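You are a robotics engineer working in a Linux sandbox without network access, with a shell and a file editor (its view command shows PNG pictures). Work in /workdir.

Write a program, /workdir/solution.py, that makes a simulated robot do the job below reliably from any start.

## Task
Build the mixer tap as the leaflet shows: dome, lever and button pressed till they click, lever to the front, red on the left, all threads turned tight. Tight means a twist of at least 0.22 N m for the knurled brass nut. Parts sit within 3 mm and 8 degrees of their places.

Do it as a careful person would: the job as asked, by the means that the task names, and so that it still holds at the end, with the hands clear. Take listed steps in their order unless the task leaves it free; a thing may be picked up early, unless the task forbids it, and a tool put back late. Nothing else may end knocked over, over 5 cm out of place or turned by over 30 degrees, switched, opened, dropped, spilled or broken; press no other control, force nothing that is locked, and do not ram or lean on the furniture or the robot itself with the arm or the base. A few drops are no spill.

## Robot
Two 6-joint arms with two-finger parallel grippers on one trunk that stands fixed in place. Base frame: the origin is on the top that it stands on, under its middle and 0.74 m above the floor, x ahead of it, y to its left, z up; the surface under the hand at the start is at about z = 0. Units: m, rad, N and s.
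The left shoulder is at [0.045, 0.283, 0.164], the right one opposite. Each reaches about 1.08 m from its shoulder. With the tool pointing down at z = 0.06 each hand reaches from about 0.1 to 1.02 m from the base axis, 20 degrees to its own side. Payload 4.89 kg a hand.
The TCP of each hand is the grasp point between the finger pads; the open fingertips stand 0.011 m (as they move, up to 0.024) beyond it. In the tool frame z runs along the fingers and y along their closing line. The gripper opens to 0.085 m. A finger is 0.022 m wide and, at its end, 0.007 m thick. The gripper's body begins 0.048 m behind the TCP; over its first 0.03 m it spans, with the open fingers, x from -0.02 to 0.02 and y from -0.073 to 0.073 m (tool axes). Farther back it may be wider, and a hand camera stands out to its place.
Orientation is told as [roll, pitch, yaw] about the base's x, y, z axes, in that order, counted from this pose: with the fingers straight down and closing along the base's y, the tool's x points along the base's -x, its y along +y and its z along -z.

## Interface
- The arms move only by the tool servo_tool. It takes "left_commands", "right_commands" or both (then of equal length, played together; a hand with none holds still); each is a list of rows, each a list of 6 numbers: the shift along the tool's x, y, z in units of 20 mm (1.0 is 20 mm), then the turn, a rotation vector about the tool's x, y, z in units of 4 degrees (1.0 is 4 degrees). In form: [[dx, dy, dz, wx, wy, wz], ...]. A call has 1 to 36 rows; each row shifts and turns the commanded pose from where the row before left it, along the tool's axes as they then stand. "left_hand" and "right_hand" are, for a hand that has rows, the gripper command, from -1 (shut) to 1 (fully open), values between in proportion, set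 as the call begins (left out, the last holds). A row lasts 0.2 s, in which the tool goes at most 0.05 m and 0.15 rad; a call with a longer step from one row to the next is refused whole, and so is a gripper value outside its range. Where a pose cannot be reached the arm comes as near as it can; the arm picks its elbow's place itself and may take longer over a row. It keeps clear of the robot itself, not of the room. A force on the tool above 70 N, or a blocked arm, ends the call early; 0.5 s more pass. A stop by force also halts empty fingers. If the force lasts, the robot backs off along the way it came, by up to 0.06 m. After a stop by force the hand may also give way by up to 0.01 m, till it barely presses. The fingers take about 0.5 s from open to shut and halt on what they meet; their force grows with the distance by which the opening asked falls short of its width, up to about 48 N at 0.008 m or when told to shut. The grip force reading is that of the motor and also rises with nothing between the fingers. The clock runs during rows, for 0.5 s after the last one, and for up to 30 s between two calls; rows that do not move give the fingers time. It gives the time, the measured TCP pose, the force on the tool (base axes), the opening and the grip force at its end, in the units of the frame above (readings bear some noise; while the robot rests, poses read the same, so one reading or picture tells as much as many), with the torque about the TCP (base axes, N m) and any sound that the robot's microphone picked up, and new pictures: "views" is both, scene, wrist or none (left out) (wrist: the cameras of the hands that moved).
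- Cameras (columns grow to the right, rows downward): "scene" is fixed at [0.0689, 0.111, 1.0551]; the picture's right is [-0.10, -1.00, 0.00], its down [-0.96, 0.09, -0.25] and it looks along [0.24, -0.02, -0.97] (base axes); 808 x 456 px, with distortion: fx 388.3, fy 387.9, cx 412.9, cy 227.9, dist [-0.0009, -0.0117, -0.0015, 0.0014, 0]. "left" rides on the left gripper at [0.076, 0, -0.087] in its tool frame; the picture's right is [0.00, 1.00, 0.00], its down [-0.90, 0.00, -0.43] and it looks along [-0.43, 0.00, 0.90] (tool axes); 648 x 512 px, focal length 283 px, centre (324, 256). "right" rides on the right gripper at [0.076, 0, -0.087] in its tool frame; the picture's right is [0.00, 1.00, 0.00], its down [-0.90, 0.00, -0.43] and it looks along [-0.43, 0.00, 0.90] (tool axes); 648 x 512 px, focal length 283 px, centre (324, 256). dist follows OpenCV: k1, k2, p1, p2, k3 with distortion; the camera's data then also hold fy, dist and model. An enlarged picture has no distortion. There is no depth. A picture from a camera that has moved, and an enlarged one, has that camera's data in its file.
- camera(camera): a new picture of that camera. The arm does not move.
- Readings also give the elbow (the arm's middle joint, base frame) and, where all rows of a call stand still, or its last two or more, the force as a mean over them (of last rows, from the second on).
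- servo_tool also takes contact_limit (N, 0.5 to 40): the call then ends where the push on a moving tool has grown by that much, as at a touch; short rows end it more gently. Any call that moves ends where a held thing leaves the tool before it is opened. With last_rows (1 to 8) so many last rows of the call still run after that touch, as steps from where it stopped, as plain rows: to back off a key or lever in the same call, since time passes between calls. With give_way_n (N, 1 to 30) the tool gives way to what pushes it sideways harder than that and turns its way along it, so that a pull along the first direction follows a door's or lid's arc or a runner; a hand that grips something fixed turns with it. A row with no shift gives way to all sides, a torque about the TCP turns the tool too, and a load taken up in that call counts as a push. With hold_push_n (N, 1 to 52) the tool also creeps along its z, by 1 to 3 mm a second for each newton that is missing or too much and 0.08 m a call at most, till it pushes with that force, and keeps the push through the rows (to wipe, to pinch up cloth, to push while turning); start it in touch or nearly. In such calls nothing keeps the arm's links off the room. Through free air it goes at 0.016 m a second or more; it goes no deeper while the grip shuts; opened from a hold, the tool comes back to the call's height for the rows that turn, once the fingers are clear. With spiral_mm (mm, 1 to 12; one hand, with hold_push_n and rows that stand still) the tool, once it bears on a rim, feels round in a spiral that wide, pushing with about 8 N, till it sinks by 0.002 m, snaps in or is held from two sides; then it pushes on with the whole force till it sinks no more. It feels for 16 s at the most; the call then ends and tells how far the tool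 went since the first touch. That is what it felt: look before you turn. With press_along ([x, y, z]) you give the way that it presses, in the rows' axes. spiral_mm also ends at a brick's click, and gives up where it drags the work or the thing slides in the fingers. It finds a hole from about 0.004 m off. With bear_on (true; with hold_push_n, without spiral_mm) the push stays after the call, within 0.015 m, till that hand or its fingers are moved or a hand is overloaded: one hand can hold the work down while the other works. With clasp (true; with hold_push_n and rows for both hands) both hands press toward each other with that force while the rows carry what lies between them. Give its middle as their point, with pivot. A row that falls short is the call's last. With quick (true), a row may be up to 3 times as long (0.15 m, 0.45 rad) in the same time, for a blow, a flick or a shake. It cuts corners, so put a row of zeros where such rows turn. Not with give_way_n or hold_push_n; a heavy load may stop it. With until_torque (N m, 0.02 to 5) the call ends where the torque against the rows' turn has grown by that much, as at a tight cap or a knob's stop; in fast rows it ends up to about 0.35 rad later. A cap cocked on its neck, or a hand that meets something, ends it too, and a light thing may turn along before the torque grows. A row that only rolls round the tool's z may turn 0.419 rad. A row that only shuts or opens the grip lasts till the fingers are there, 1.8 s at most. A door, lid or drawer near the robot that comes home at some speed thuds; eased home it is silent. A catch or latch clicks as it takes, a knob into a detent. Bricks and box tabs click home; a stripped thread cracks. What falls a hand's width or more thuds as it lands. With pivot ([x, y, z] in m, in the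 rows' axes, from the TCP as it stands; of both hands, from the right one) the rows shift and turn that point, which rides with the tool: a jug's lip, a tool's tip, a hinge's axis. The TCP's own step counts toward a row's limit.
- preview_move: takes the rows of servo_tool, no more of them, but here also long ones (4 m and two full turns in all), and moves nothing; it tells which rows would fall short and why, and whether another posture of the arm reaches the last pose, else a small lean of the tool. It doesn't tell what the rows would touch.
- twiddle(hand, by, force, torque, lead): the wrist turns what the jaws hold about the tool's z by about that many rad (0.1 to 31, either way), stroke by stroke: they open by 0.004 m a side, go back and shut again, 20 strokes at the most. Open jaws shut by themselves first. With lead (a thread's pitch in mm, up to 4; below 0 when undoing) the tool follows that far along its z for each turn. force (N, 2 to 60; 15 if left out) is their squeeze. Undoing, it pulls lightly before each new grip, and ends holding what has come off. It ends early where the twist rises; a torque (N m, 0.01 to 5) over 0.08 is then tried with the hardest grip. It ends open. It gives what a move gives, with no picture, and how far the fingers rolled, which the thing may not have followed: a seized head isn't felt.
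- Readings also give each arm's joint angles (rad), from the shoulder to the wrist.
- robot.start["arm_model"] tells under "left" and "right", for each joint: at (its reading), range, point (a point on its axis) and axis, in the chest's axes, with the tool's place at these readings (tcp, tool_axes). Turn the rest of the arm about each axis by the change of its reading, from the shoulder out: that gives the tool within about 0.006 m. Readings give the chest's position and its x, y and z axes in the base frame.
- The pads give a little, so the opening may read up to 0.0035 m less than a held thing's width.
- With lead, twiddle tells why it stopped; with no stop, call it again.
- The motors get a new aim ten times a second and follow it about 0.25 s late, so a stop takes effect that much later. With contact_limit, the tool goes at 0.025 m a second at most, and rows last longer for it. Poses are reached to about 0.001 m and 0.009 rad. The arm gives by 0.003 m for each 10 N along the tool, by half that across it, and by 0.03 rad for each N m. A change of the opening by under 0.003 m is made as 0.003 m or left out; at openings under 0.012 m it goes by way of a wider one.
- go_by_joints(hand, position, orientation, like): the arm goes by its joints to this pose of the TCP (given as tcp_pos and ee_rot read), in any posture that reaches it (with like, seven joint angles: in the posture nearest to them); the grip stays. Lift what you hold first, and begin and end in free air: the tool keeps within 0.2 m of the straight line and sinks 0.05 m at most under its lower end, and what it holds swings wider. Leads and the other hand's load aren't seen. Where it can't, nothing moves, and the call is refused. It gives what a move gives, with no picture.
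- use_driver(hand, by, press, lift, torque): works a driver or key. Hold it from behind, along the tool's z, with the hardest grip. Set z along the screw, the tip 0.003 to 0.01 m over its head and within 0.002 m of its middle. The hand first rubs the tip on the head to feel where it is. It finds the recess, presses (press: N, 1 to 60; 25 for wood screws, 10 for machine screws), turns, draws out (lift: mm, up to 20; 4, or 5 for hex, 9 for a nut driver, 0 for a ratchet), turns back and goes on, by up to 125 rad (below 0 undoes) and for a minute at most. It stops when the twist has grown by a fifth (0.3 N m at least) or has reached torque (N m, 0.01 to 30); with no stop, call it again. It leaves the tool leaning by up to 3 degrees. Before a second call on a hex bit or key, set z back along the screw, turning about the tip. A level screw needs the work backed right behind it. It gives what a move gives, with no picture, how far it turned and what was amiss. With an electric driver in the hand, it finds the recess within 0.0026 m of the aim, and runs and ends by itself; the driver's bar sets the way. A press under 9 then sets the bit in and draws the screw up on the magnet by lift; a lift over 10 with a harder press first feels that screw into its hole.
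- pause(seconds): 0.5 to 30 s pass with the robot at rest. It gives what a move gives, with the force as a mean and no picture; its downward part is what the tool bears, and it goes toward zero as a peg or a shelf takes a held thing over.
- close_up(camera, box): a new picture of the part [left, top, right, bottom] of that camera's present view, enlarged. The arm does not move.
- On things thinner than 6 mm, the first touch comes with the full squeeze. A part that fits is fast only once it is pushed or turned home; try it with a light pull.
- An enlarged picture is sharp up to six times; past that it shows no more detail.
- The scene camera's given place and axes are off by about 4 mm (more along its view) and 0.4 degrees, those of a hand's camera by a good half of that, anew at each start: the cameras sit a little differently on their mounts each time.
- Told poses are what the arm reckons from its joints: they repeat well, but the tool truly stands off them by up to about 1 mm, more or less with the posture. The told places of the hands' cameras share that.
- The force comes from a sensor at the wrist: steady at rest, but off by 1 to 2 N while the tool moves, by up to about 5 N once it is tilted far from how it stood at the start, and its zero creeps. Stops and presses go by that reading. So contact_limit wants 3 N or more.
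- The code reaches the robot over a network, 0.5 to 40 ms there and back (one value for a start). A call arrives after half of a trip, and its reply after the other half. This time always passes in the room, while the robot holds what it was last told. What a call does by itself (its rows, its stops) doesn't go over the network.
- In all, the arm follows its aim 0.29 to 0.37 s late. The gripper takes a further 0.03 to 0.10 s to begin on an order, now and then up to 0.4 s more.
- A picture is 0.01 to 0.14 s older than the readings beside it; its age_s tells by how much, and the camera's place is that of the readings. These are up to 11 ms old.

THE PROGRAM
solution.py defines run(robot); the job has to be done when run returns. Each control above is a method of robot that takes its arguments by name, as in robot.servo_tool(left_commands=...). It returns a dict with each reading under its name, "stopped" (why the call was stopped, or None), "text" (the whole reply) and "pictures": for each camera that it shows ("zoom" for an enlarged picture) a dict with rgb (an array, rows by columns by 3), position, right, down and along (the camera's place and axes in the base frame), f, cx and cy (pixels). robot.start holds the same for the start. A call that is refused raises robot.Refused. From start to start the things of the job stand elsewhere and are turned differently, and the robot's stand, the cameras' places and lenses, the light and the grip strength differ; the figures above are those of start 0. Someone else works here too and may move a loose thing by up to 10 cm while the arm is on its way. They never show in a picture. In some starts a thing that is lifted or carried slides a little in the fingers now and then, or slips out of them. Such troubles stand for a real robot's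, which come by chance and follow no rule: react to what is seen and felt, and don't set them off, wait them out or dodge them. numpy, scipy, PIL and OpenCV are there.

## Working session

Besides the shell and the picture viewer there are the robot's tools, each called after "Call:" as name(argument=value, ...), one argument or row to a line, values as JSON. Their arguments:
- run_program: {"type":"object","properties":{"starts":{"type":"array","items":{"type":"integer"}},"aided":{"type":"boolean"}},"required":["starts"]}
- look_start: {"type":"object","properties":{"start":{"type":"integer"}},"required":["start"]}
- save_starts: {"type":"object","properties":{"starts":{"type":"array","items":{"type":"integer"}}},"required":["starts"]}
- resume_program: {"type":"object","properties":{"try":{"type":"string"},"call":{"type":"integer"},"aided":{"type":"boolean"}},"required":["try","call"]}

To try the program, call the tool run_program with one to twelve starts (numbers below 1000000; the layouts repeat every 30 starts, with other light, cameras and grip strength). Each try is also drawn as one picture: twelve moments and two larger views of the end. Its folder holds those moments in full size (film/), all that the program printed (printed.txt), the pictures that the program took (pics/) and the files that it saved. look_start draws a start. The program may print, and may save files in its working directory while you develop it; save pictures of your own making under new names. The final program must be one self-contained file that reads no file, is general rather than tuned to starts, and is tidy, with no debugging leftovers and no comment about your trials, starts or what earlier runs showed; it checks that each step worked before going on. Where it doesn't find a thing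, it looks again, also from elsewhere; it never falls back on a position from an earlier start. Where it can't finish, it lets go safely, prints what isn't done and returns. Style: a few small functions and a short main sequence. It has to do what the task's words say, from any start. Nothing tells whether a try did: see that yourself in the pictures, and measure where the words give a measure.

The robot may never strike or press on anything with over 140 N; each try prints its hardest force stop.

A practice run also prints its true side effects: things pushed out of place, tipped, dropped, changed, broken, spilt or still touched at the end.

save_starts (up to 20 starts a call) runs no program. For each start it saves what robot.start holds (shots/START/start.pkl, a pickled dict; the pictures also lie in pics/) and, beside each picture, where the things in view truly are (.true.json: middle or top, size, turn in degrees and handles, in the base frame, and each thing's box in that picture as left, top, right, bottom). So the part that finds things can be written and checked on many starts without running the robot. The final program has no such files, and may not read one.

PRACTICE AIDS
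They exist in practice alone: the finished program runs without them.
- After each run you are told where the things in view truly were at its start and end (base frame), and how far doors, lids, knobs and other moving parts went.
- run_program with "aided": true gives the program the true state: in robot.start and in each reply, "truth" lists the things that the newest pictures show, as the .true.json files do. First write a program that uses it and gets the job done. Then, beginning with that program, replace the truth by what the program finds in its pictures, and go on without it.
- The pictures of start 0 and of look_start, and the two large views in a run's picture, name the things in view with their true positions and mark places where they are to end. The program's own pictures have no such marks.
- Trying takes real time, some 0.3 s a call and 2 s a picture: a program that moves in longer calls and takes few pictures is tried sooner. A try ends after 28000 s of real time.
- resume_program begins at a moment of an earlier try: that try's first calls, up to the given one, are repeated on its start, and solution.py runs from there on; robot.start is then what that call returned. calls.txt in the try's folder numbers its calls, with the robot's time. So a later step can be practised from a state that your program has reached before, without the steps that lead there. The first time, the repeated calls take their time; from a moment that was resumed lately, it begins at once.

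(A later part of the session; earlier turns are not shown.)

```bash
cd /workdir && wc -l src/*.py && cat src/a_*.py src/b_*.py
```

```text
  170 src/a_geometry.py
  102 src/b_kit.py
  194 src/c_vision.py
  197 src/d_arm.py
  181 src/e_bench.py
  123 src/f_plan.py
  499 src/g_job.py
 1466 total
"""Builds the mixer tap of the leaflet.

Every part is a small 3-D model whose edges are fitted to the hand cameras' pictures: on the bench,
in the fingers and on the tap. One loop per part looks at its state and does the next thing: find it,
pick it up, pass it to the other hand if it lies the wrong way, put it on, press or screw it home.
"""
import contextlib
import copy
import functools
import itertools
from dataclasses import dataclass

import cv2
import numpy as np
from scipy.optimize import least_squares
from scipy.spatial import cKDTree
from scipy.spatial.transform import Rotation

MM, DEG = 0.001, np.pi / 180
X, Y, Z = np.eye(3)


class Trouble(Exception):
    """A step did not work out."""


# ---------------------------------------------------------------- poses (4 x 4 matrices)

def pose(position=(0, 0, 0), axes=np.eye(3)):
    T = np.eye(4)
    T[:3, :3], T[:3, 3] = axes, position
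    return T


def turn(vector):
    return Rotation.from_rotvec(vector).as_matrix()


def turn_of(T):
    return Rotation.from_matrix(T[:3, :3]).as_rotvec()


def shift(x=0, y=0, z=0):
    """A shift given in mm."""
    return pose(np.array([x, y, z]) * MM)


def spin(axis, degrees):
    return pose(axes=turn(axis * degrees * DEG))


def inv(T):
    return pose(-T[:3, 3] @ T[:3, :3], T[:3, :3].T)


def apply(T, points):
    return np.asarray(points) @ T[:3, :3].T + T[:3, 3]


def unit(v):
    return v / (np.linalg.norm(v, axis=-1, keepdims=True) + 1e-12)


def angle(a, b):
    return np.degrees(np.arccos(np.clip(unit(a) @ unit(b), -1, 1)))


def apart(A, B):
    return np.linalg.norm(A[:3, 3] - B[:3, 3])


def turned(A, B, degrees=25):
    """Whether two poses clearly differ in attitude."""
    return np.linalg.norm(turn_of(inv(A) @ B)) > degrees * DEG


DOWN = spin(Y, 180)


# ---------------------------------------------------------------- shapes (given in mm)

def lathe(*profile, n=40, arc=(0, 360), at=(0, 0)):
    """Rings of a turned body; the profile (radius, height) runs up the outside."""
    a = np.linspace(*arc, n + 1) * DEG
    return np.array([np.c_[at[0] + r * np.cos(a), at[1] + r * np.sin(a), np.full(n + 1, z)] for r, z in profile])


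def capped(rings):
    ends = rings[[0, -1], :-1].mean(1, keepdims=True) + 0 * rings[0]
    return np.array([ends[0], *rings, ends[1]])


def bar(*sections):
    """Rings of a bar along x, through sections (x, y range, z range)."""
    return capped(np.array([[(x, y[j], z[k]) for j, k in ((1, 0), (1, 1), (0, 1), (0, 0), (1, 0))]
                            for x, y, z in sections], float))


def block(x, y, z):
    return bar((x[0], y, z), (x[1], y, z))


def pipe(radius, *path):
    """Rings of a pipe along a path of (x, z) points."""
    path = np.array([(x, 0, z) for x, z in path], float)
    a = np.linspace(0, 360, 21)[:, None] * DEG
    return capped(np.array([p + radius * (np.cos(a) * Y + np.sin(a) * np.cross(t, Y))
                            for p, t in zip(path, unit(np.gradient(path, axis=0)))]))


def spaced(count):
    """For runs of count[i] samples: the run of each sample, and its number in that run."""
    run = np.repeat(np.arange(len(count)), count)
    return run, np.arange(len(run)) - (np.cumsum(count) - count)[run]


def surface_points(quads, step):
    """Points at most step apart all over the quads."""
    sides = np.linalg.norm(quads - np.roll(quads, -1, 1), axis=2)
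    n = np.maximum(np.ceil(np.maximum(sides[:, :2], sides[:, 2:]) / step), 1).astype(int)
    i, k = spaced((n + 1).prod(1))
    u, v = (np.c_[k % (n[i, 0] + 1), k // (n[i, 0] + 1)] / n[i]).T[..., None]
    a, b, c, d = quads[i].transpose(1, 0, 2)
    points = (1 - v) * (a + u * (b - a)) + v * (d + u * (c - d))
    return points[np.unique(np.round(points / (step / 4)), axis=0, return_index=True)[1]]


class Shape:
    """A rigid thing's surface, with samples of its edges, of its coloured faces and of all of it."""

    def __init__(self, *plain, step=3, **coloured):
        quads, edges = {}, []
        for colour, pieces in [(None, plain), *coloured.items()]:
            for g in (rings * MM for rings in pieces):
                q = np.stack([g[:-1, :-1], g[:-1, 1:], g[1:, 1:], g[1:, :-1]], 2)
                n = unit(np.cross(q[:, :, 2] - q[:, :, 0], q[:, :, 3] - q[:, :, 1]))
                round_edges = np.stack([q[:, :, 0], q[:, :, 1], n, np.roll(n, 1, 0)], 2)
                edges.append(round_edges[0 if np.allclose(g[0], g[-1]) else 1:].reshape(-1, 4, 3))
                edges.append(np.stack([q[:, :, 0], q[:, :, 3], n, np.roll(n, 1, 1)], 2).reshape(-1, 4, 3))
                quads.setdefault(colour, []).extend(q.reshape(-1, 4, 3))
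        faces, edges = np.concatenate(list(quads.values())), np.concatenate(edges)
        self.triangles = np.concatenate([faces[:, [0, 1, 2]], faces[:, [0, 2, 3]]])
        self.cloud = surface_points(faces, min(step + 1, 8) * MM)
        self.spots = {colour: np.mean(quads[colour], axis=1) for colour in coloured}
        span = edges[:, 1] - edges[:, 0]
        length = np.linalg.norm(span, axis=1)
        count = np.ceil(length / (step * MM) - 1e-6).astype(int)
        i, k = spaced(count)
        self.points, self.tangents = edges[i, 0] + ((k + 0.5) / count[i])[:, None] * span[i], unit(span[i])
        self.normals, self.lengths = edges[i, 2:], length[i] / count[i]
        self.sharp = (self.normals[:, 0] * self.normals[:, 1]).sum(1) < 0.85
        self.middle = self.points.mean(0)
        self.radius = np.linalg.norm(self.cloud - self.middle, axis=1).max()


def hidden(points, eye, things):
    """Which points lie behind any of the things, each a (shape, pose), as seen from eye."""
    if not len(points):
        return np.zeros(0, bool)
    rays = points - eye - 0.6 * MM * unit(points - eye)
    ahead, *sides = np.linalg.svd(rays.mean(0)[None])[2]
    ahead, sides = ahead * np.sign(rays.mean(0) @ ahead), np.r_[sides, -np.array(sides)]
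    walls = (rays @ sides.T / (rays @ ahead)[:, None]).max(0)[:, None] * ahead - sides
    t = np.concatenate([apply(T, shape.triangles.reshape(-1, 3)) for shape, T in things]) - eye
    t = t.reshape(-1, 3, 3)[(t @ walls.T > 0).reshape(-1, 3, 4).any(1).all(1)]
    normals = np.cross(np.roll(t, -1, 1), np.roll(t, -2, 1))
    volume = (normals[:, 0] * t[:, 0]).sum(1)
    front = volume < -1e-14
    weights = (normals[front] / volume[front, None, None]).astype(np.float32) @ rays.T.astype(np.float32)
    return ((weights.min(1) > 0) & (weights.sum(1) > 1)).any(0)


# ---------------------------------------------------------------- the kit (mm, degrees)
# A part's frame has its origin at the foot of its axis; built in, z is up and -x is the front.
# The board's frame lies on the table, under the tap's axis.

@dataclass
class Grip:
    """Where the fingers can close on a part: along y of a frame that may be turned by yaws about its z."""
    frame: np.ndarray
    width: float
    depth: float                # how far the fingertips go past the frame's origin
    yaws: tuple = tuple(range(0, 360, 15))


@dataclass(eq=False)
class Part:
    name: str
    shape: Shape
    home: tuple                 # its holder on the board
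    entry: float                # height of its foot as it first meets the tap
    seat: float                 # ... and when it is home
    top: tuple                  # opening of the fingertips that press it home, and the height they press at
    grips: list                 # the first is for building
    rests: tuple = ((0, 0), (45, 0), (90, 0), (135, 0), (180, 0))       # ways it can lie: turns about its x and its y
    keyed: bool = False         # goes on one way round only
    rolls: int = 1              # turns about its axis that look much alike
    clicks: bool = False
    mate: str = 'column'        # what it is aimed at


def peg(at, radius, top, *disc):
    """A holder's peg, on a disc (radius, height) if it has one."""
    foot = [(disc[0], 15), disc, (radius, disc[1])] if disc else [(radius, 15)]
    return lathe((0, 15), *foot, (radius, top), (0, top), n=24, at=at)


def glide_ring(name, home, seat):
    shape = Shape(lathe((22.2, 0), (26.5, 0), (27.1, 0.6), (27.1, 3.4), (26.5, 4), (22.2, 4), (21.15, 2.9),
                        (21.15, 1.1), (22.2, 0)))
    return Part(name, shape, home, entry=129, seat=seat, top=(46, 4), grips=[Grip(shift(z=2), 54, 5)],
                rests=((0, 0), (40, 0)))


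BOARD = Shape(block((-195, 105), (-310, 310), (0, 15)), block((-70, 70), (-80, 80), (15, 53)), step=8)
COLUMN = Shape(lathe((0, 53), (21, 53), (21, 128), (20, 129), (18.7, 129), (17.85, 128), (17.85, 95), (0, 95)))
HOLDERS = Shape(peg((-130, 135), 20, 26, 24, 21), peg((-45, 255), 19.5, 32, 23, 27), peg((-135, 255), 19.5, 32, 23, 27),
                peg((67, 165), 20, 45), peg((-73, 166), 7.5, 45), peg((-35, -150), 18.5, 23, 23, 19),
                peg((60, -150), 22.6, 23, 26.8, 19), peg((55, -255), 3.7, 29, 16.6, 21),
                block((-142, -118), (-257, -233), (15, 27)), block((-157, -103), (-162, -108), (15, 23)),
                lathe((18.4, 23.1), (18.4, 23.2), (18.3, 23.2), n=24, at=(-130, -135)),
                *(block(x, y, (15, 27)) for x in ((-80, -45), (45, 80)) for y in ((-90, -55), (55, 90))), step=4)
LEAFLET = Shape(bar((0, (-210, 210), (0, 3)), (130, (-210, 210), (258, 265))), step=10)
HALF_BUTTON = (4.9, 5.3), (9.04, 5.3), (9.04, 12.4), (7.83, 14), (0, 14)
HANDLE = shift(-40, 0, 20.1) @ spin(Y, 100.7)

PARTS = [
    Part('base ring',
         Shape(lathe((22.2, 0), (29, 0), (29, 7.4), (27, 10), (22.2, 10), (21.2, 9), (21.2, 1), (22.2, 0))),
         home=(-130, 135, 21), entry=129, seat=53, top=(46, 10), grips=[Grip(shift(z=4), 58, 6)]),
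    glide_ring('lower glide ring', home=(-45, 255, 27), seat=63),
    Part('spout',
         Shape(lathe((22.5, 0), (26.3, 0), (27, 0.7), (27, 43.3), (26.3, 44), (22.5, 44), (21.2, 42.7), (21.2, 1.3),
                     (22.5, 0)),
               pipe(10, (-24, 22), (-40, 22), (-46, 23.3), (-132, 56.3), (-140, 57.5), (-146, 54.5), (-149, 48),
                    (-149, 31))),
         home=(67, 165, 15), entry=129, seat=67, top=(46, 44), keyed=True,
         grips=[Grip(shift(z=38), 54, 5, (90, 270)), Grip(shift(-62, 0, 29.4) @ spin(Y, 111), 20, 9)],
         rests=((0, 0), (0, -12), (0, -23), (88, 0), (-88, 0), (108, 0), (-108, 0), (180, -12))),
    glide_ring('upper glide ring', home=(-135, 255, 27), seat=111),
    Part('cartridge',
         Shape(lathe((12, 33), (12, 43), (11, 44), (0, 44)),
               lathe((6.36, 43), (6.36, 60.7), (4.7, 62), (0, 62), n=4, arc=(45, 405)),
               blue=[lathe((0, 0), (16.5, 0), (17.5, 1), (17.5, 34), (12, 34), (0, 34))],
               red=[block((-20.5, -17.4), (-2.4, 2.4), (27, 34))]),
         home=(-130, -135, 15), entry=129, seat=95, top=(0, 62), keyed=True, rolls=8, rests=((0, 0), (90, 0)),
         grips=[Grip(shift(z=54), 9, 8, (0, 90, 180, 270)), Grip(shift(z=14), 35, 13)]),
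    Part('nut',
         Shape(lathe((21.7, 0), (24.25, 0), (24.95, 1), (24.95, 13.8), (24.25, 15), (12.8, 15), (12.8, 12), (20.7, 12),
                     (20.7, 1), (21.7, 0))),
         home=(-35, -150, 19), entry=129, seat=117.5, top=(34, 15), grips=[Grip(shift(z=7.5), 49.5, 6)]),
    Part('dome',
         Shape(lathe((26, 0), (28.5, 0), (28.5, 15.5), (27.2, 19), (25, 22), (20, 24.8), (13.4, 25.4), (13.4, 23.4),
                     (22, 22), (26, 15), (26, 0))),
         home=(60, -150, 19), entry=132.5, seat=116.5, top=(28, 25), clicks=True, mate='nut',
         grips=[Grip(shift(z=8), 57, 6.5)]),
    Part('lever',
         Shape(lathe((0, 0), (20.45, 0), (21.85, 1.3), (21.85, 20.5), (21.25, 22.4), (19.15, 24), (5.1, 24), (5.1, 18),
                     (0, 18)),
               bar((-93, (-8, 8), (27.3, 33)), (-15, (-10.5, 10.5), (12, 19)))),
         home=(55, -255, 21), entry=157, seat=146, top=(0, 24), keyed=True, clicks=True, mate='cartridge',
         grips=[Grip(shift(z=12), 44, 7, (0, 180, 20, -20, 160, 200, 40, -40, 140, 220)),
                Grip(HANDLE, 19.5, 6, (0, 180)), Grip(HANDLE, 6.6, 9, (90, 270))],
         rests=((0, 0), (0, -18), (180, 8), (90, 0), (-90, 0))),
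    Part('button',
         Shape(lathe((0, 0), (3.6, 0), (4.8, 2.2), (4.8, 5.3), (4.9, 5.3), n=24),
               *(block((-r, r), (-0.01, 0.01), (z, z + 0.02)) for r, z in ((9, 5.28), (7.8, 14))), step=1.5,
               red=[lathe(*HALF_BUTTON, n=12, arc=(0, 180))], blue=[lathe(*HALF_BUTTON, n=12, arc=(180, 360))]),
         home=(-130, -245, 22), entry=169, seat=164, top=(0, 14), keyed=True, rolls=8, clicks=True, mate='lever',
         grips=[Grip(shift(z=9), 18, 3.5), Grip(shift(z=2.5), 9.6, 2.3)]),
]
SPOUT, NUT = PARTS[2], PARTS[5]
```

```bash
cd /workdir && cat dev/mk.sh dev/off.py dev/resume.py dev/sum.sh; ls runs | tail -8
```

```text
#!/bin/bash
# mk.sh [extra files...] : dev solution; mk.sh final : the plain one
cd /workdir
if [ "$1" = final ]; then cat src/*.py > solution.py; else cat src/*.py dev/addon.py "$@" > solution.py; fi
python -m py_compile solution.py && wc -l solution.py
# offline: the whole program with a fake robot that moves perfectly and sees nothing
import pickle,sys,time,glob,json,os
for f in sorted(glob.glob('/workdir/src/*.py')): exec(open(f).read())
np.set_printoptions(suppress=True,linewidth=200,precision=2)
BYNAME={p.name:p for p in PARTS}
class Fake:
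    class Refused(Exception): pass
    def preview_move(self,**k): return dict(text='every row is in reach')
STATE={}
src=open('/workdir/dev/addon.py').read(); exec(src[src.index('def restore'):src.index("for _n in ('advance'")])
def job_at(run,call):
    S=pickle.load(open(f'/workdir/runs/{run}/snaps.pkl','rb')); c=max(k for k in S if k<=call); return restore(Fake(),S[c],c)
def first_snap(run,call):
    return job_at(run,call)
# resume.py RUN CALL [extra.py]: builds solution.py that goes on from the snapshot at (or before) CALL; extra may define dev_go(job)
import pickle,sys,base64,zlib,subprocess
S=pickle.load(open(f'/workdir/runs/{sys.argv[1]}/snaps.pkl','rb')); c=max(k for k in S if k<=int(sys.argv[2]))
open('/tmp/res.py','w').write(f'''
import base64, zlib
def dev_run(robot):
    job = restore(robot, zlib.decompress(base64.b64decode({base64.b64encode(zlib.compress(S[c]))!r})), {c})
    if 'dev_go' in globals(): return dev_go(job)
    Job.set_up = lambda self: None
    globals()['Job'] = lambda robot: job
    _build = type(job).build
    type(job).build = lambda self, part: None if part in self.built else _build(self, part)
    _run(robot)
''')
subprocess.run(['/workdir/dev/mk.sh',*sys.argv[3:],'/tmp/res.py']); print('resume at call',c)
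#!/bin/bash
# brief log: troubles, contacts
for d in "$@"; do echo "== $d"; grep -v "pics \['top\|fit COLUMN\|fit BOARD\|fit LEAFLET\|INHAND\|calibrate\|mount" /workdir/runs/$d/log.txt | sed -e "s/stopped in row \([0-9]*\) ([a-z]* hand): the force on the tool changed.*/TOUCH\1/; s/servo_tool //; s/'contact_limit'/lim/; s/'hold_push_n'/push/; s/'spiral_mm'/sp/; s/the [a-z]* tool went since the first touch//; s/stopped in row [0-9]* ([a-z]* hand)://; s/  */ /g" | cut -c1-170; done
025_start28
026_start33
026_start38
026_start41
026_start47
026_start50
026_start55
027_start50
```

```bash
cd /workdir && cat src/c_*.py src/d_*.py
```

```text
# ---------------------------------------------------------------- seeing

SEEN = 0.42     # the least quality of a fit that counts as having seen a thing


class View:
    """A picture, the pose of its camera (x right, y down, z ahead), the hand in front of it, and its edges."""

    def __init__(self, picture, camera, hand):
        self.camera, self.eye, self.hand = camera, camera[:3, 3], hand
        self.f, self.centre = picture['f'], np.array([picture['cx'], picture['cy']]) - 0.5
        self.rgb, self.fields, self.known = picture['rgb'], {}, np.zeros(picture['rgb'].shape[:2], np.uint8)
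        self.size = np.array(self.rgb.shape[1::-1])
        smooth = cv2.GaussianBlur(np.log(self.rgb.astype(np.float32) + 25), (0, 0), 0.9)
        self.gx, self.gy = (cv2.Sobel(smooth, cv2.CV_32F, *d) / 8 for d in ((1, 0), (0, 1)))
        xx, yy, xy = ((a * b).sum(2) for a, b in ((self.gx, self.gx), (self.gy, self.gy), (self.gx, self.gy)))
        slope, doubled = np.sqrt(xx + yy), np.arctan2(2 * xy, xx - yy)
        self.grain = 2 * np.median(slope[self.rgb.any(2)]) + 0.008
        across = [(1000 * slope * f(doubled / 2)).astype(np.int16) for f in (np.cos, np.sin)]
        ridge = cv2.Canny(*across, 500 * self.grain, 800 * self.grain, L2gradient=True) > 0
        self.lines = np.dstack([np.cos(doubled), np.sin(doubled)]) * (ridge * slope / (slope + self.grain))[..., None]
        r, g, b = cv2.split(cv2.GaussianBlur(self.rgb.astype(np.float32) + 8, (0, 0), 1.0))
        self.colours = dict(blue=np.clip((b - np.maximum(r, 0.8 * g)) / b * 4 - 0.8, 0, 1),
                            red=np.clip((r - np.maximum(g, b)) / r * 5 - 1.4, 0, 1))

    def project(self, points):
        local = (points - self.eye) @ self.camera[:3, :3]
        return self.centre + self.f * local[..., :2] / np.maximum(local[..., 2:], MM)

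    def shows(self, points):
        return (np.abs(self.project(points) - self.size / 2) < self.size / 2 - 4).all(-1)

    def across(self, points, tangents):
        """Pixels of edge points and the directions across the edges there."""
        at = self.project(points)
        return at, unit(self.project(points + 1e-4 * tangents) - at)[..., ::-1] * (1, -1)

    def without(self, things):
        """This view less the edges that known things account for; its mask known tells where those are."""
        view = copy.copy(self)
        view.known = self.known.copy()
        for shape, T in things:
            outline = Outline(shape, T, self, things)
            ends = outline.points[:, None] + np.array([[-0.5], [0.5]]) * (outline.tangents.T * outline.lengths).T[:, None]
            cv2.polylines(view.known, np.round(self.project(apply(T, ends))).astype(np.int32), False, 1,
                          round(np.clip(2 * MM * outline.scale, 4, 12)))
        view.lines, view.fields = self.lines * (1 - view.known[..., None]), {}
        return view

    def field(self, blur):
        """Edge directions (as doubled angles), spread over blur pixels."""
        blur = 1.5 ** max(0, round(np.log(blur) / np.log(1.5)))
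        if blur not in self.fields:
            field = cv2.GaussianBlur(self.lines, (0, 0), blur) * np.float32(2.5 * blur)
            self.fields[blur] = field / np.maximum(1, np.linalg.norm(field, axis=2, keepdims=True))
        return self.fields[blur]

    def nearest_edges(self, at, normals, reach):
        """Offset along each normal to the likeliest edge, and the belief in it."""
        s = np.linspace(-reach, reach, 25)
        line = at[:, None] + s[:, None] * normals[:, None]
        gx, gy = sample(self.gx, line), sample(self.gy, line)
        u, v = normals.T[:, :, None, None]
        g, aslant = np.linalg.norm(gx * u + gy * v, axis=2), np.linalg.norm(gx * v - gy * u, axis=2)
        before, g, after = g[:, :-2], g[:, 1:-1], g[:, 2:]
        s = s[1:-1] + (s[1] - s[0]) * np.clip((after - before) / (4 * g - 2 * before - 2 * after + 1e-9), -1, 1)
        belief = ((g > before) & (g >= after) & (g > 1.5 * aslant[:, 1:-1])) * g * g / (g * g + self.grain ** 2)
        belief = belief * np.exp(-2 * (s / reach) ** 2)
        pick = np.arange(len(at)), belief.argmax(1)
        return s[pick], belief[pick]


def sample(image, pixels):
    return cv2.remap(image, pixels.astype(np.float32), None, cv2.INTER_LINEAR)


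def doubled_angle(normals):
    return np.stack([normals[..., 0] ** 2 - normals[..., 1] ** 2, 2 * normals[..., 0] * normals[..., 1]], -1)


class Outline:
    """The edges and colour spots of a shape that a view shows when the shape stands about at T."""

    def __init__(self, shape, T, view, others=()):
        def in_sight(points):
            keep = view.shows(points)
            keep[keep] = ~hidden(points[keep], view.eye, [(shape, T), *view.hand, *others])
            return keep

        eye = apply(inv(T), view.eye)
        facing = np.einsum('nij,nj->ni', shape.normals, eye - shape.points) > 0
        i = np.flatnonzero((facing[:, 0] != facing[:, 1]) | (shape.sharp & facing[:, 0]))
        i = i[in_sight(apply(T, shape.points[i]))]
        self.view, self.points, self.tangents = view, shape.points[i], shape.tangents[i]
        self.lengths = shape.lengths[i] * np.linalg.norm(np.cross(unit(eye - self.points), self.tangents), axis=1)
        spots = {colour: p[in_sight(apply(T, p))] for colour, p in shape.spots.items()}
        self.spots = {colour: p[::1 + len(p) // 16] for colour, p in spots.items() if len(p)}
        self.scale = view.f / np.linalg.norm(shape.middle - eye)

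    def evenly(self, count):
        i = np.searchsorted(np.cumsum(self.lengths), np.linspace(0, self.lengths.sum(), count, endpoint=False))
        return self.points[i], self.tangents[i]

    def colour_scores(self, poses):
        score = np.zeros(len(poses))
        for colour, spots in self.spots.items():
            at = self.view.project(spots @ poses[:, :3, :3].transpose(0, 2, 1) + poses[:, None, :3, 3])
            score += 0.2 * (sample(self.view.colours[colour], at).mean(1) - 0.5)
        return score

    def scores(self, poses, blur):
        """How well the picture bears out each of many poses, with a tolerance of blur metres."""
        points, tangents = (p @ poses[:, :3, :3].transpose(0, 2, 1) for p in self.evenly(120))
        at, normals = self.view.across(points + poses[:, None, :3, 3], tangents)
        field = sample(self.view.field(blur * self.scale), at)
        return (field * doubled_angle(normals)).sum(2).mean(1) + self.colour_scores(poses)

    def equations(self, T, pivot, reach):
        """Linear equations for the nudge that brings the edges onto those of the picture."""
        view, points = self.view, apply(T, self.points)
        at, n = view.across(points, self.tangents @ T[:3, :3].T)
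        offset, belief = view.nearest_edges(at, n, reach)
        depth = (points - view.eye) @ view.camera[:3, 2:3]
        g = np.c_[n * view.f, -(n * (at - view.centre)).sum(1)] @ view.camera[:3, :3].T / depth
        return np.c_[g, np.cross(self.points - pivot, g @ T[:3, :3])], offset, belief * self.lengths


def nudged(T, deltas, pivot):
    """T shifted by each of deltas[:, :3] and turned by deltas[:, 3:] about its own axes through pivot."""
    poses = np.tile(T, (len(deltas), 1, 1))
    poses[:, :3, :3] = T[:3, :3] @ turn(deltas[:, 3:])
    poses[:, :3, 3] = apply(T, pivot) + deltas[:, :3] - poses[:, :3, :3] @ pivot
    return poses


def polish(outlines, T, guess, pivot, spread, reaches):
    """Pulls T onto the pictures' edges; gives the pose and how well they bear it out."""
    for reach in reaches:
        J, offset, weight = map(np.concatenate, zip(*(o.equations(T, pivot, reach) for o in outlines)))
        J, whole = J * spread, sum(o.lengths.sum() for o in outlines)
        so_far = np.r_[apply(T, pivot) - apply(guess, pivot), turn_of(inv(guess) @ T)] / spread
        pull = J.T * weight * 150 / whole
        T = nudged(T, spread * np.linalg.solve(pull @ J + np.eye(6), pull @ offset - so_far)[None], pivot)[0]
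    return T, weight.sum() / whole + np.mean([o.colour_scores(T[None]) for o in outlines])


def fit(shape, guess, views, spread, others=(), effort=1):
    """The pose near guess that the views bear out best, and how well (about 0 to 1).

    spread: how far guess may be off along x, y and z (mm), in tilt and about the shape's axis (degrees)."""
    def outlines_at(T):
        return [o for o in (Outline(shape, T, view, others) for view in views) if len(o.points) > 12]

    spread = np.maximum(np.array(spread)[[0, 1, 2, 3, 3, 4]], 0.01) * np.repeat([MM, DEG], 3)
    blur = 0.1 * max(spread[:3].max(), spread[3:].max() * shape.points.std(0).max())
    random, kept, T = np.random.default_rng(effort), np.zeros((1, 6)), guess
    for width, count in zip(np.geomspace(1, 0.1, 2 + effort), itertools.chain([3000 * effort], itertools.repeat(1000))):
        outlines = outlines_at(T)
        if not outlines:
            return guess, 0.0
        deltas = np.r_[kept, kept[np.arange(count) % len(kept)] + random.uniform(-width, width, (count, 6)) * spread]
        poses = nudged(guess, deltas, shape.middle)
        order = np.argsort(-sum(o.scores(poses, blur * width) for o in outlines))
        kept, T = deltas[order[:12]], poses[order[0]]
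    T, _ = best(polish(outlines, poses[i], guess, shape.middle, spread, (6, 4, 3)) for i in order[:9:4])
    outlines = outlines_at(T)
    return polish(outlines, T, guess, shape.middle, spread, (4, 3, 3, 3)) if outlines else (guess, 0.0)


def best(results):
    return max(results, key=lambda result: result[1])


def fit_part(part, guess, views, spread, others=(), effort=1):
    """Like fit, but also tries the turns of the part that look much alike."""
    T, quality = fit(part.shape, guess, views, spread, others, effort)
    if part.rolls > 1:
        rolled = best(fit(part.shape, T @ spin(Z, 360 * k / part.rolls), views, (1, 1, 1, 2, 200 / part.rolls), others)
                      for k in range(part.rolls))
        if rolled[1] > quality + 0.05:
            return rolled
    return T, quality


def fit_widening(part, guess, views, spreads, others=()):
    """Fits with growing spreads; a wider one has to be clearly better to count."""
    fits = []
    for level, spread in enumerate(spreads):
        if level < 2 or best(fits)[1] < 1.2 * SEEN:
            T, quality = fit_part(part, guess, views, (*spread, spread[3] * part.keyed), others, effort=1 + 2 * level)
            fits.append((T, quality - 0.03 * level))
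    return best(fits)


# ---------------------------------------------------------------- hands and arms

def tip(width):
    """How far the fingertips stand beyond the TCP at an opening (both mm)."""
    return np.interp(width, (18, 35, 54, 58, 85), (24.5, 23.5, 20.5, 19.7, 11))


def hand_boxes(width):
    """Boxes (x, y and z ranges in the tool frame, mm) round a hand: fingers, body, camera."""
    half, end = width / 2, tip(width)
    finger = [((-11, 11), (half, half + 7.5), (end - 38, end)),
              ((-11, 11), (half, half + 12), (end - 38, end - 18)),
              ((-18, 18), (half - 3, half + 24), (-44, end - 38)),
              ((-20, 20), (half + 24, min(half + 45, 74)), (-45, end - 55))]
    return np.array([*finger, *((x, (-y[1], -y[0]), z) for x, y, z in finger),
                     ((-20, 20), (-74, 74), (-90, -44)), ((-62, 40), (-45, 45), (-145, -78)),
                     ((40, 100), (-25, 25), (-120, -72))])


@functools.lru_cache(64)
def hand_corners(width):
    return np.concatenate([list(itertools.product(*box)) for box in hand_boxes(width)]) * MM


def hand_shape(width, boxes=slice(None)):
    return Shape(*(block(*box) for box in hand_boxes(width)[boxes]), step=5)


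def hand_hits(points, tool, width, margin):
    """Whether any of the points comes within margin (mm) of the hand; the very tips may come closer."""
    boxes = hand_boxes(width) + (-margin, margin)
    boxes[[0, 4], 2, 1] -= 0.7 * margin
    local = apply(inv(tool), points) / MM
    for axis in (2, 1, 0):
        local = local[(boxes[:, axis].min() < local[:, axis]) & (local[:, axis] < boxes[:, axis].max())]
    return ((local[:, None] > boxes[:, :, 0]) & (local[:, None] < boxes[:, :, 1])).all(2).any()


def swing_and_yaw(tool):
    """A tool's attitude as a yaw about the vertical, then a swing away from straight down."""
    swing = unit(np.cross(tool[:3, 2], Z)) * angle(tool[:3, 2], -Z) * DEG
    return np.r_[swing, turn_of(pose(axes=turn(-swing)) @ tool @ DOWN)[2]]


def line(start, goal, step=45, eased=True, long_way=False):
    """Poses at most step (mm) apart from start to goal; the hand rolls the short or the long way round."""
    a, change = swing_and_yaw(start), swing_and_yaw(goal) - swing_and_yaw(start)
    change[3] = (change[3] + np.pi) % (2 * np.pi) - np.pi
    change[3] -= long_way * np.sign(change[3]) * 2 * np.pi
    rows = max(apart(start, goal) / (step * MM), (np.linalg.norm(change[:3]) + abs(change[3])) / 0.14)
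    shares = np.linspace(0, 1, 2 + int(rows * (1.5 if eased else 1)))[1:]
    shares = shares * shares * (3 - 2 * shares) if eased else shares
    return [pose(start[:3, 3] + s * (goal - start)[:3, 3], turn((a + s * change)[:3]) @ turn((a + s * change)[3] * Z))
            @ DOWN for s in shares]


def rows_along(poses):
    steps = (inv(a) @ b for a, b in zip(poses, poses[1:]))
    return [np.r_[T[:3, 3] / 0.02, turn_of(T) / (4 * DEG)].tolist() for T in steps]


def camera_of(picture):
    axes = np.array([picture[k] for k in ('right', 'down', 'along')]).T
    return pose(picture['position'], Rotation.from_matrix(axes).as_matrix())


class Arm:
    """One arm: its readings, its moves and its camera."""

    def __init__(self, robot, side):
        self.robot, self.side, self.sign = robot, side, 1 if side == 'left' else -1
        self.part = self.held = self.width = None       # what it holds, that part's pose in the hand, its width
        self.source, self.tries = None, 0               # where it took that part, and how often it tried with it
        self.aim, self.clicked = np.eye(4), False
        self.note(robot.start)
        self.lens = robot.start['pictures'][side]
        self.mount = inv(self.tool) @ camera_of(self.lens)
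        self.model = {k: np.array(v) for k, v in robot.start['arm_model'][side].items()}
        self.chest = pose(robot.start['chest position'], np.array(robot.start['chest axes']).T)
        self.base = apply(self.chest, self.model['point'][0])

    def note(self, reply):
        """Takes in the readings; aim follows the commanded pose, which is steadier than one reading."""
        def read(name):
            return np.array(reply[f'{self.side}_{name}'])

        self.tool = pose(read('tcp_pos'), Rotation.from_euler('xyz', read('ee_rot')).as_matrix()) @ DOWN
        self.opening, self.joints, self.force = read('opening') / MM, read('joint angles'), read('wrist_force')
        self.clicked |= 'snap' in reply['text']
        off = inv(self.aim) @ self.tool
        share = 0.3 if apart(self.aim, self.tool) < MM and np.linalg.norm(turn_of(off)) < 0.01 else 1
        self.aim = self.aim @ pose(share * off[:3, 3], turn(share * turn_of(off)))
        return reply

    def follow(self, poses, width=None, **options):
        """Plays the poses; gives why the move was stopped, if it was."""
        if width is not None:
            options[self.side + '_hand'] = float(np.clip(width / 42.5 - 1, -1, 1))
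        for i in range(0, len(poses), 36):
            options[self.side + '_commands'] = rows_along([self.aim, *poses[i:i + 36]])
            self.aim = poses[i:i + 36][-1]
            stopped = self.note(self.robot.servo_tool(**options))['stopped']
            if self.part and self.opening < self.width - 5:
                self.let_go()
                raise Trouble('it slipped out of the fingers')
            if stopped:
                return stopped

    def go(self, poses, width=None):
        """A move through free air; backs off from whatever it meets."""
        way = [self.aim, *poses]
        stopped = self.follow(poses, width)
        if stopped:
            self.follow(line(self.aim, way[max(0, np.argmin([apart(self.tool, T) for T in way]) - 2)]))
        if stopped or apart(self.tool, poses[-1]) > 6 * MM:
            raise Trouble(f'the {self.side} arm did not get there ({stopped})')

    def withdraw(self, height):
        """Goes straight up by height (mm), out of any touch."""
        goal = shift(z=height) @ self.aim
        if self.follow(line(self.aim, goal, step=15)) or apart(self.tool, goal) > 3 * MM:
            self.go(line(self.aim, goal))

    def feel(self, goal, limit, step=4):
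        """A slow straight move that ends at a touch of limit newtons; gives whether it did."""
        return bool(self.follow(line(self.aim, goal, step, eased=False), contact_limit=limit))

    def push(self, newtons, rows=6, **options):
        """Pushes straight down."""
        self.follow([self.aim] * rows, hold_push_n=newtons, press_along=(-Z @ self.tool[:3, :3]).tolist(), **options)

    def grip(self, width):
        self.follow([self.aim], width)

    def let_go(self):
        self.part = None
        self.grip(self.width + 8)

    def ease_off(self, unloaded):
        """Backs off by as much as the arm gives, so that it won't lurch when the fingers open."""
        self.follow([shift(z=0.3 * max(0, self.force[2] - unloaded[2] - 2)) @ self.aim])

    def picture(self, points, border=8):
        """An enlarged picture of the points and border (mm) round them."""
        local = apply(inv(self.tool @ self.mount), points)
        f, depth = self.lens['f'], np.maximum(local[:, 2:], 0.02)
        pixels = (self.lens['cx'], self.lens['cy']) + f * local[:, :2] / depth
        border = f * border * MM / depth.mean()
        size = np.array(self.lens['rgb'].shape[1::-1])
        low = np.clip(pixels.min(0) - border, 0, size - 30)
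        return self.zoom(*low, *np.clip(pixels.max(0) + border, low + 30, size))

    def zoom(self, *box):
        return self.robot.close_up(camera=self.side, box=[int(v) for v in box])['pictures']['zoom']

    def view(self, picture, tool=None):
        """A picture just taken, as a view in the frame where the hand stands at tool (else the base frame)."""
        tool = self.tool if tool is None else tool
        return View(picture, tool @ self.mount, [(hand_shape(self.opening, slice(9)), tool)])

    def chain(self, joints):
        """The joints' places and axes, and the tool's pose, at these angles."""
        T, places, axes = self.chest, [], []
        for point, axis, R in zip(self.model['point'], self.model['axis'],
                                  turn(self.model['axis'] * (joints - self.model['at'])[:, None])):
            places.append(apply(T, point))
            axes.append(T[:3, :3] @ axis)
            T = T @ pose(point - R @ point, R)
        return np.array(places), np.array(axes), T @ pose(self.model['tcp'], self.model['tool_axes'].T)

    def track(self, poses, joints):
        """Follows the poses on the arm's model: the last angles and points along the links, or None."""
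        low, high = self.model['range'].T
        links, free = [], high <= low
        low, high = np.minimum(low + 0.06, joints - 0.02), np.maximum(high - 0.06, joints + 0.02)
        for goal in poses:
            for _ in range(8):
                places, axes, T = self.chain(joints)
                error = np.r_[goal[:3, 3] - T[:3, 3], turn_of(goal @ inv(T))]
                if np.abs(error).max() < 0.003:
                    break
                J = np.c_[np.cross(axes, T[:3, 3] - places), axes].T
                joints = joints + J.T @ np.linalg.solve(J @ J.T + 1e-3 * np.eye(6), error)
            if np.abs(error).max() > 0.003 or not (free | (low < joints) & (joints < high)).all():
                return None
            links.append(np.linspace(places[3:-1], places[4:], 6).reshape(-1, 3))
        return joints, np.concatenate(links)

    def can_follow(self, poses):
        """Asks the robot, which also knows its own body, whether the poses are in reach."""
        poses = [self.aim, *poses[::-1][::1 + len(poses) // 36][::-1]]
        try:
            return 'every row is in reach' in self.robot.preview_move(**{self.side + '_commands': rows_along(poses)})['text']
        except self.robot.Refused:
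            return False
```

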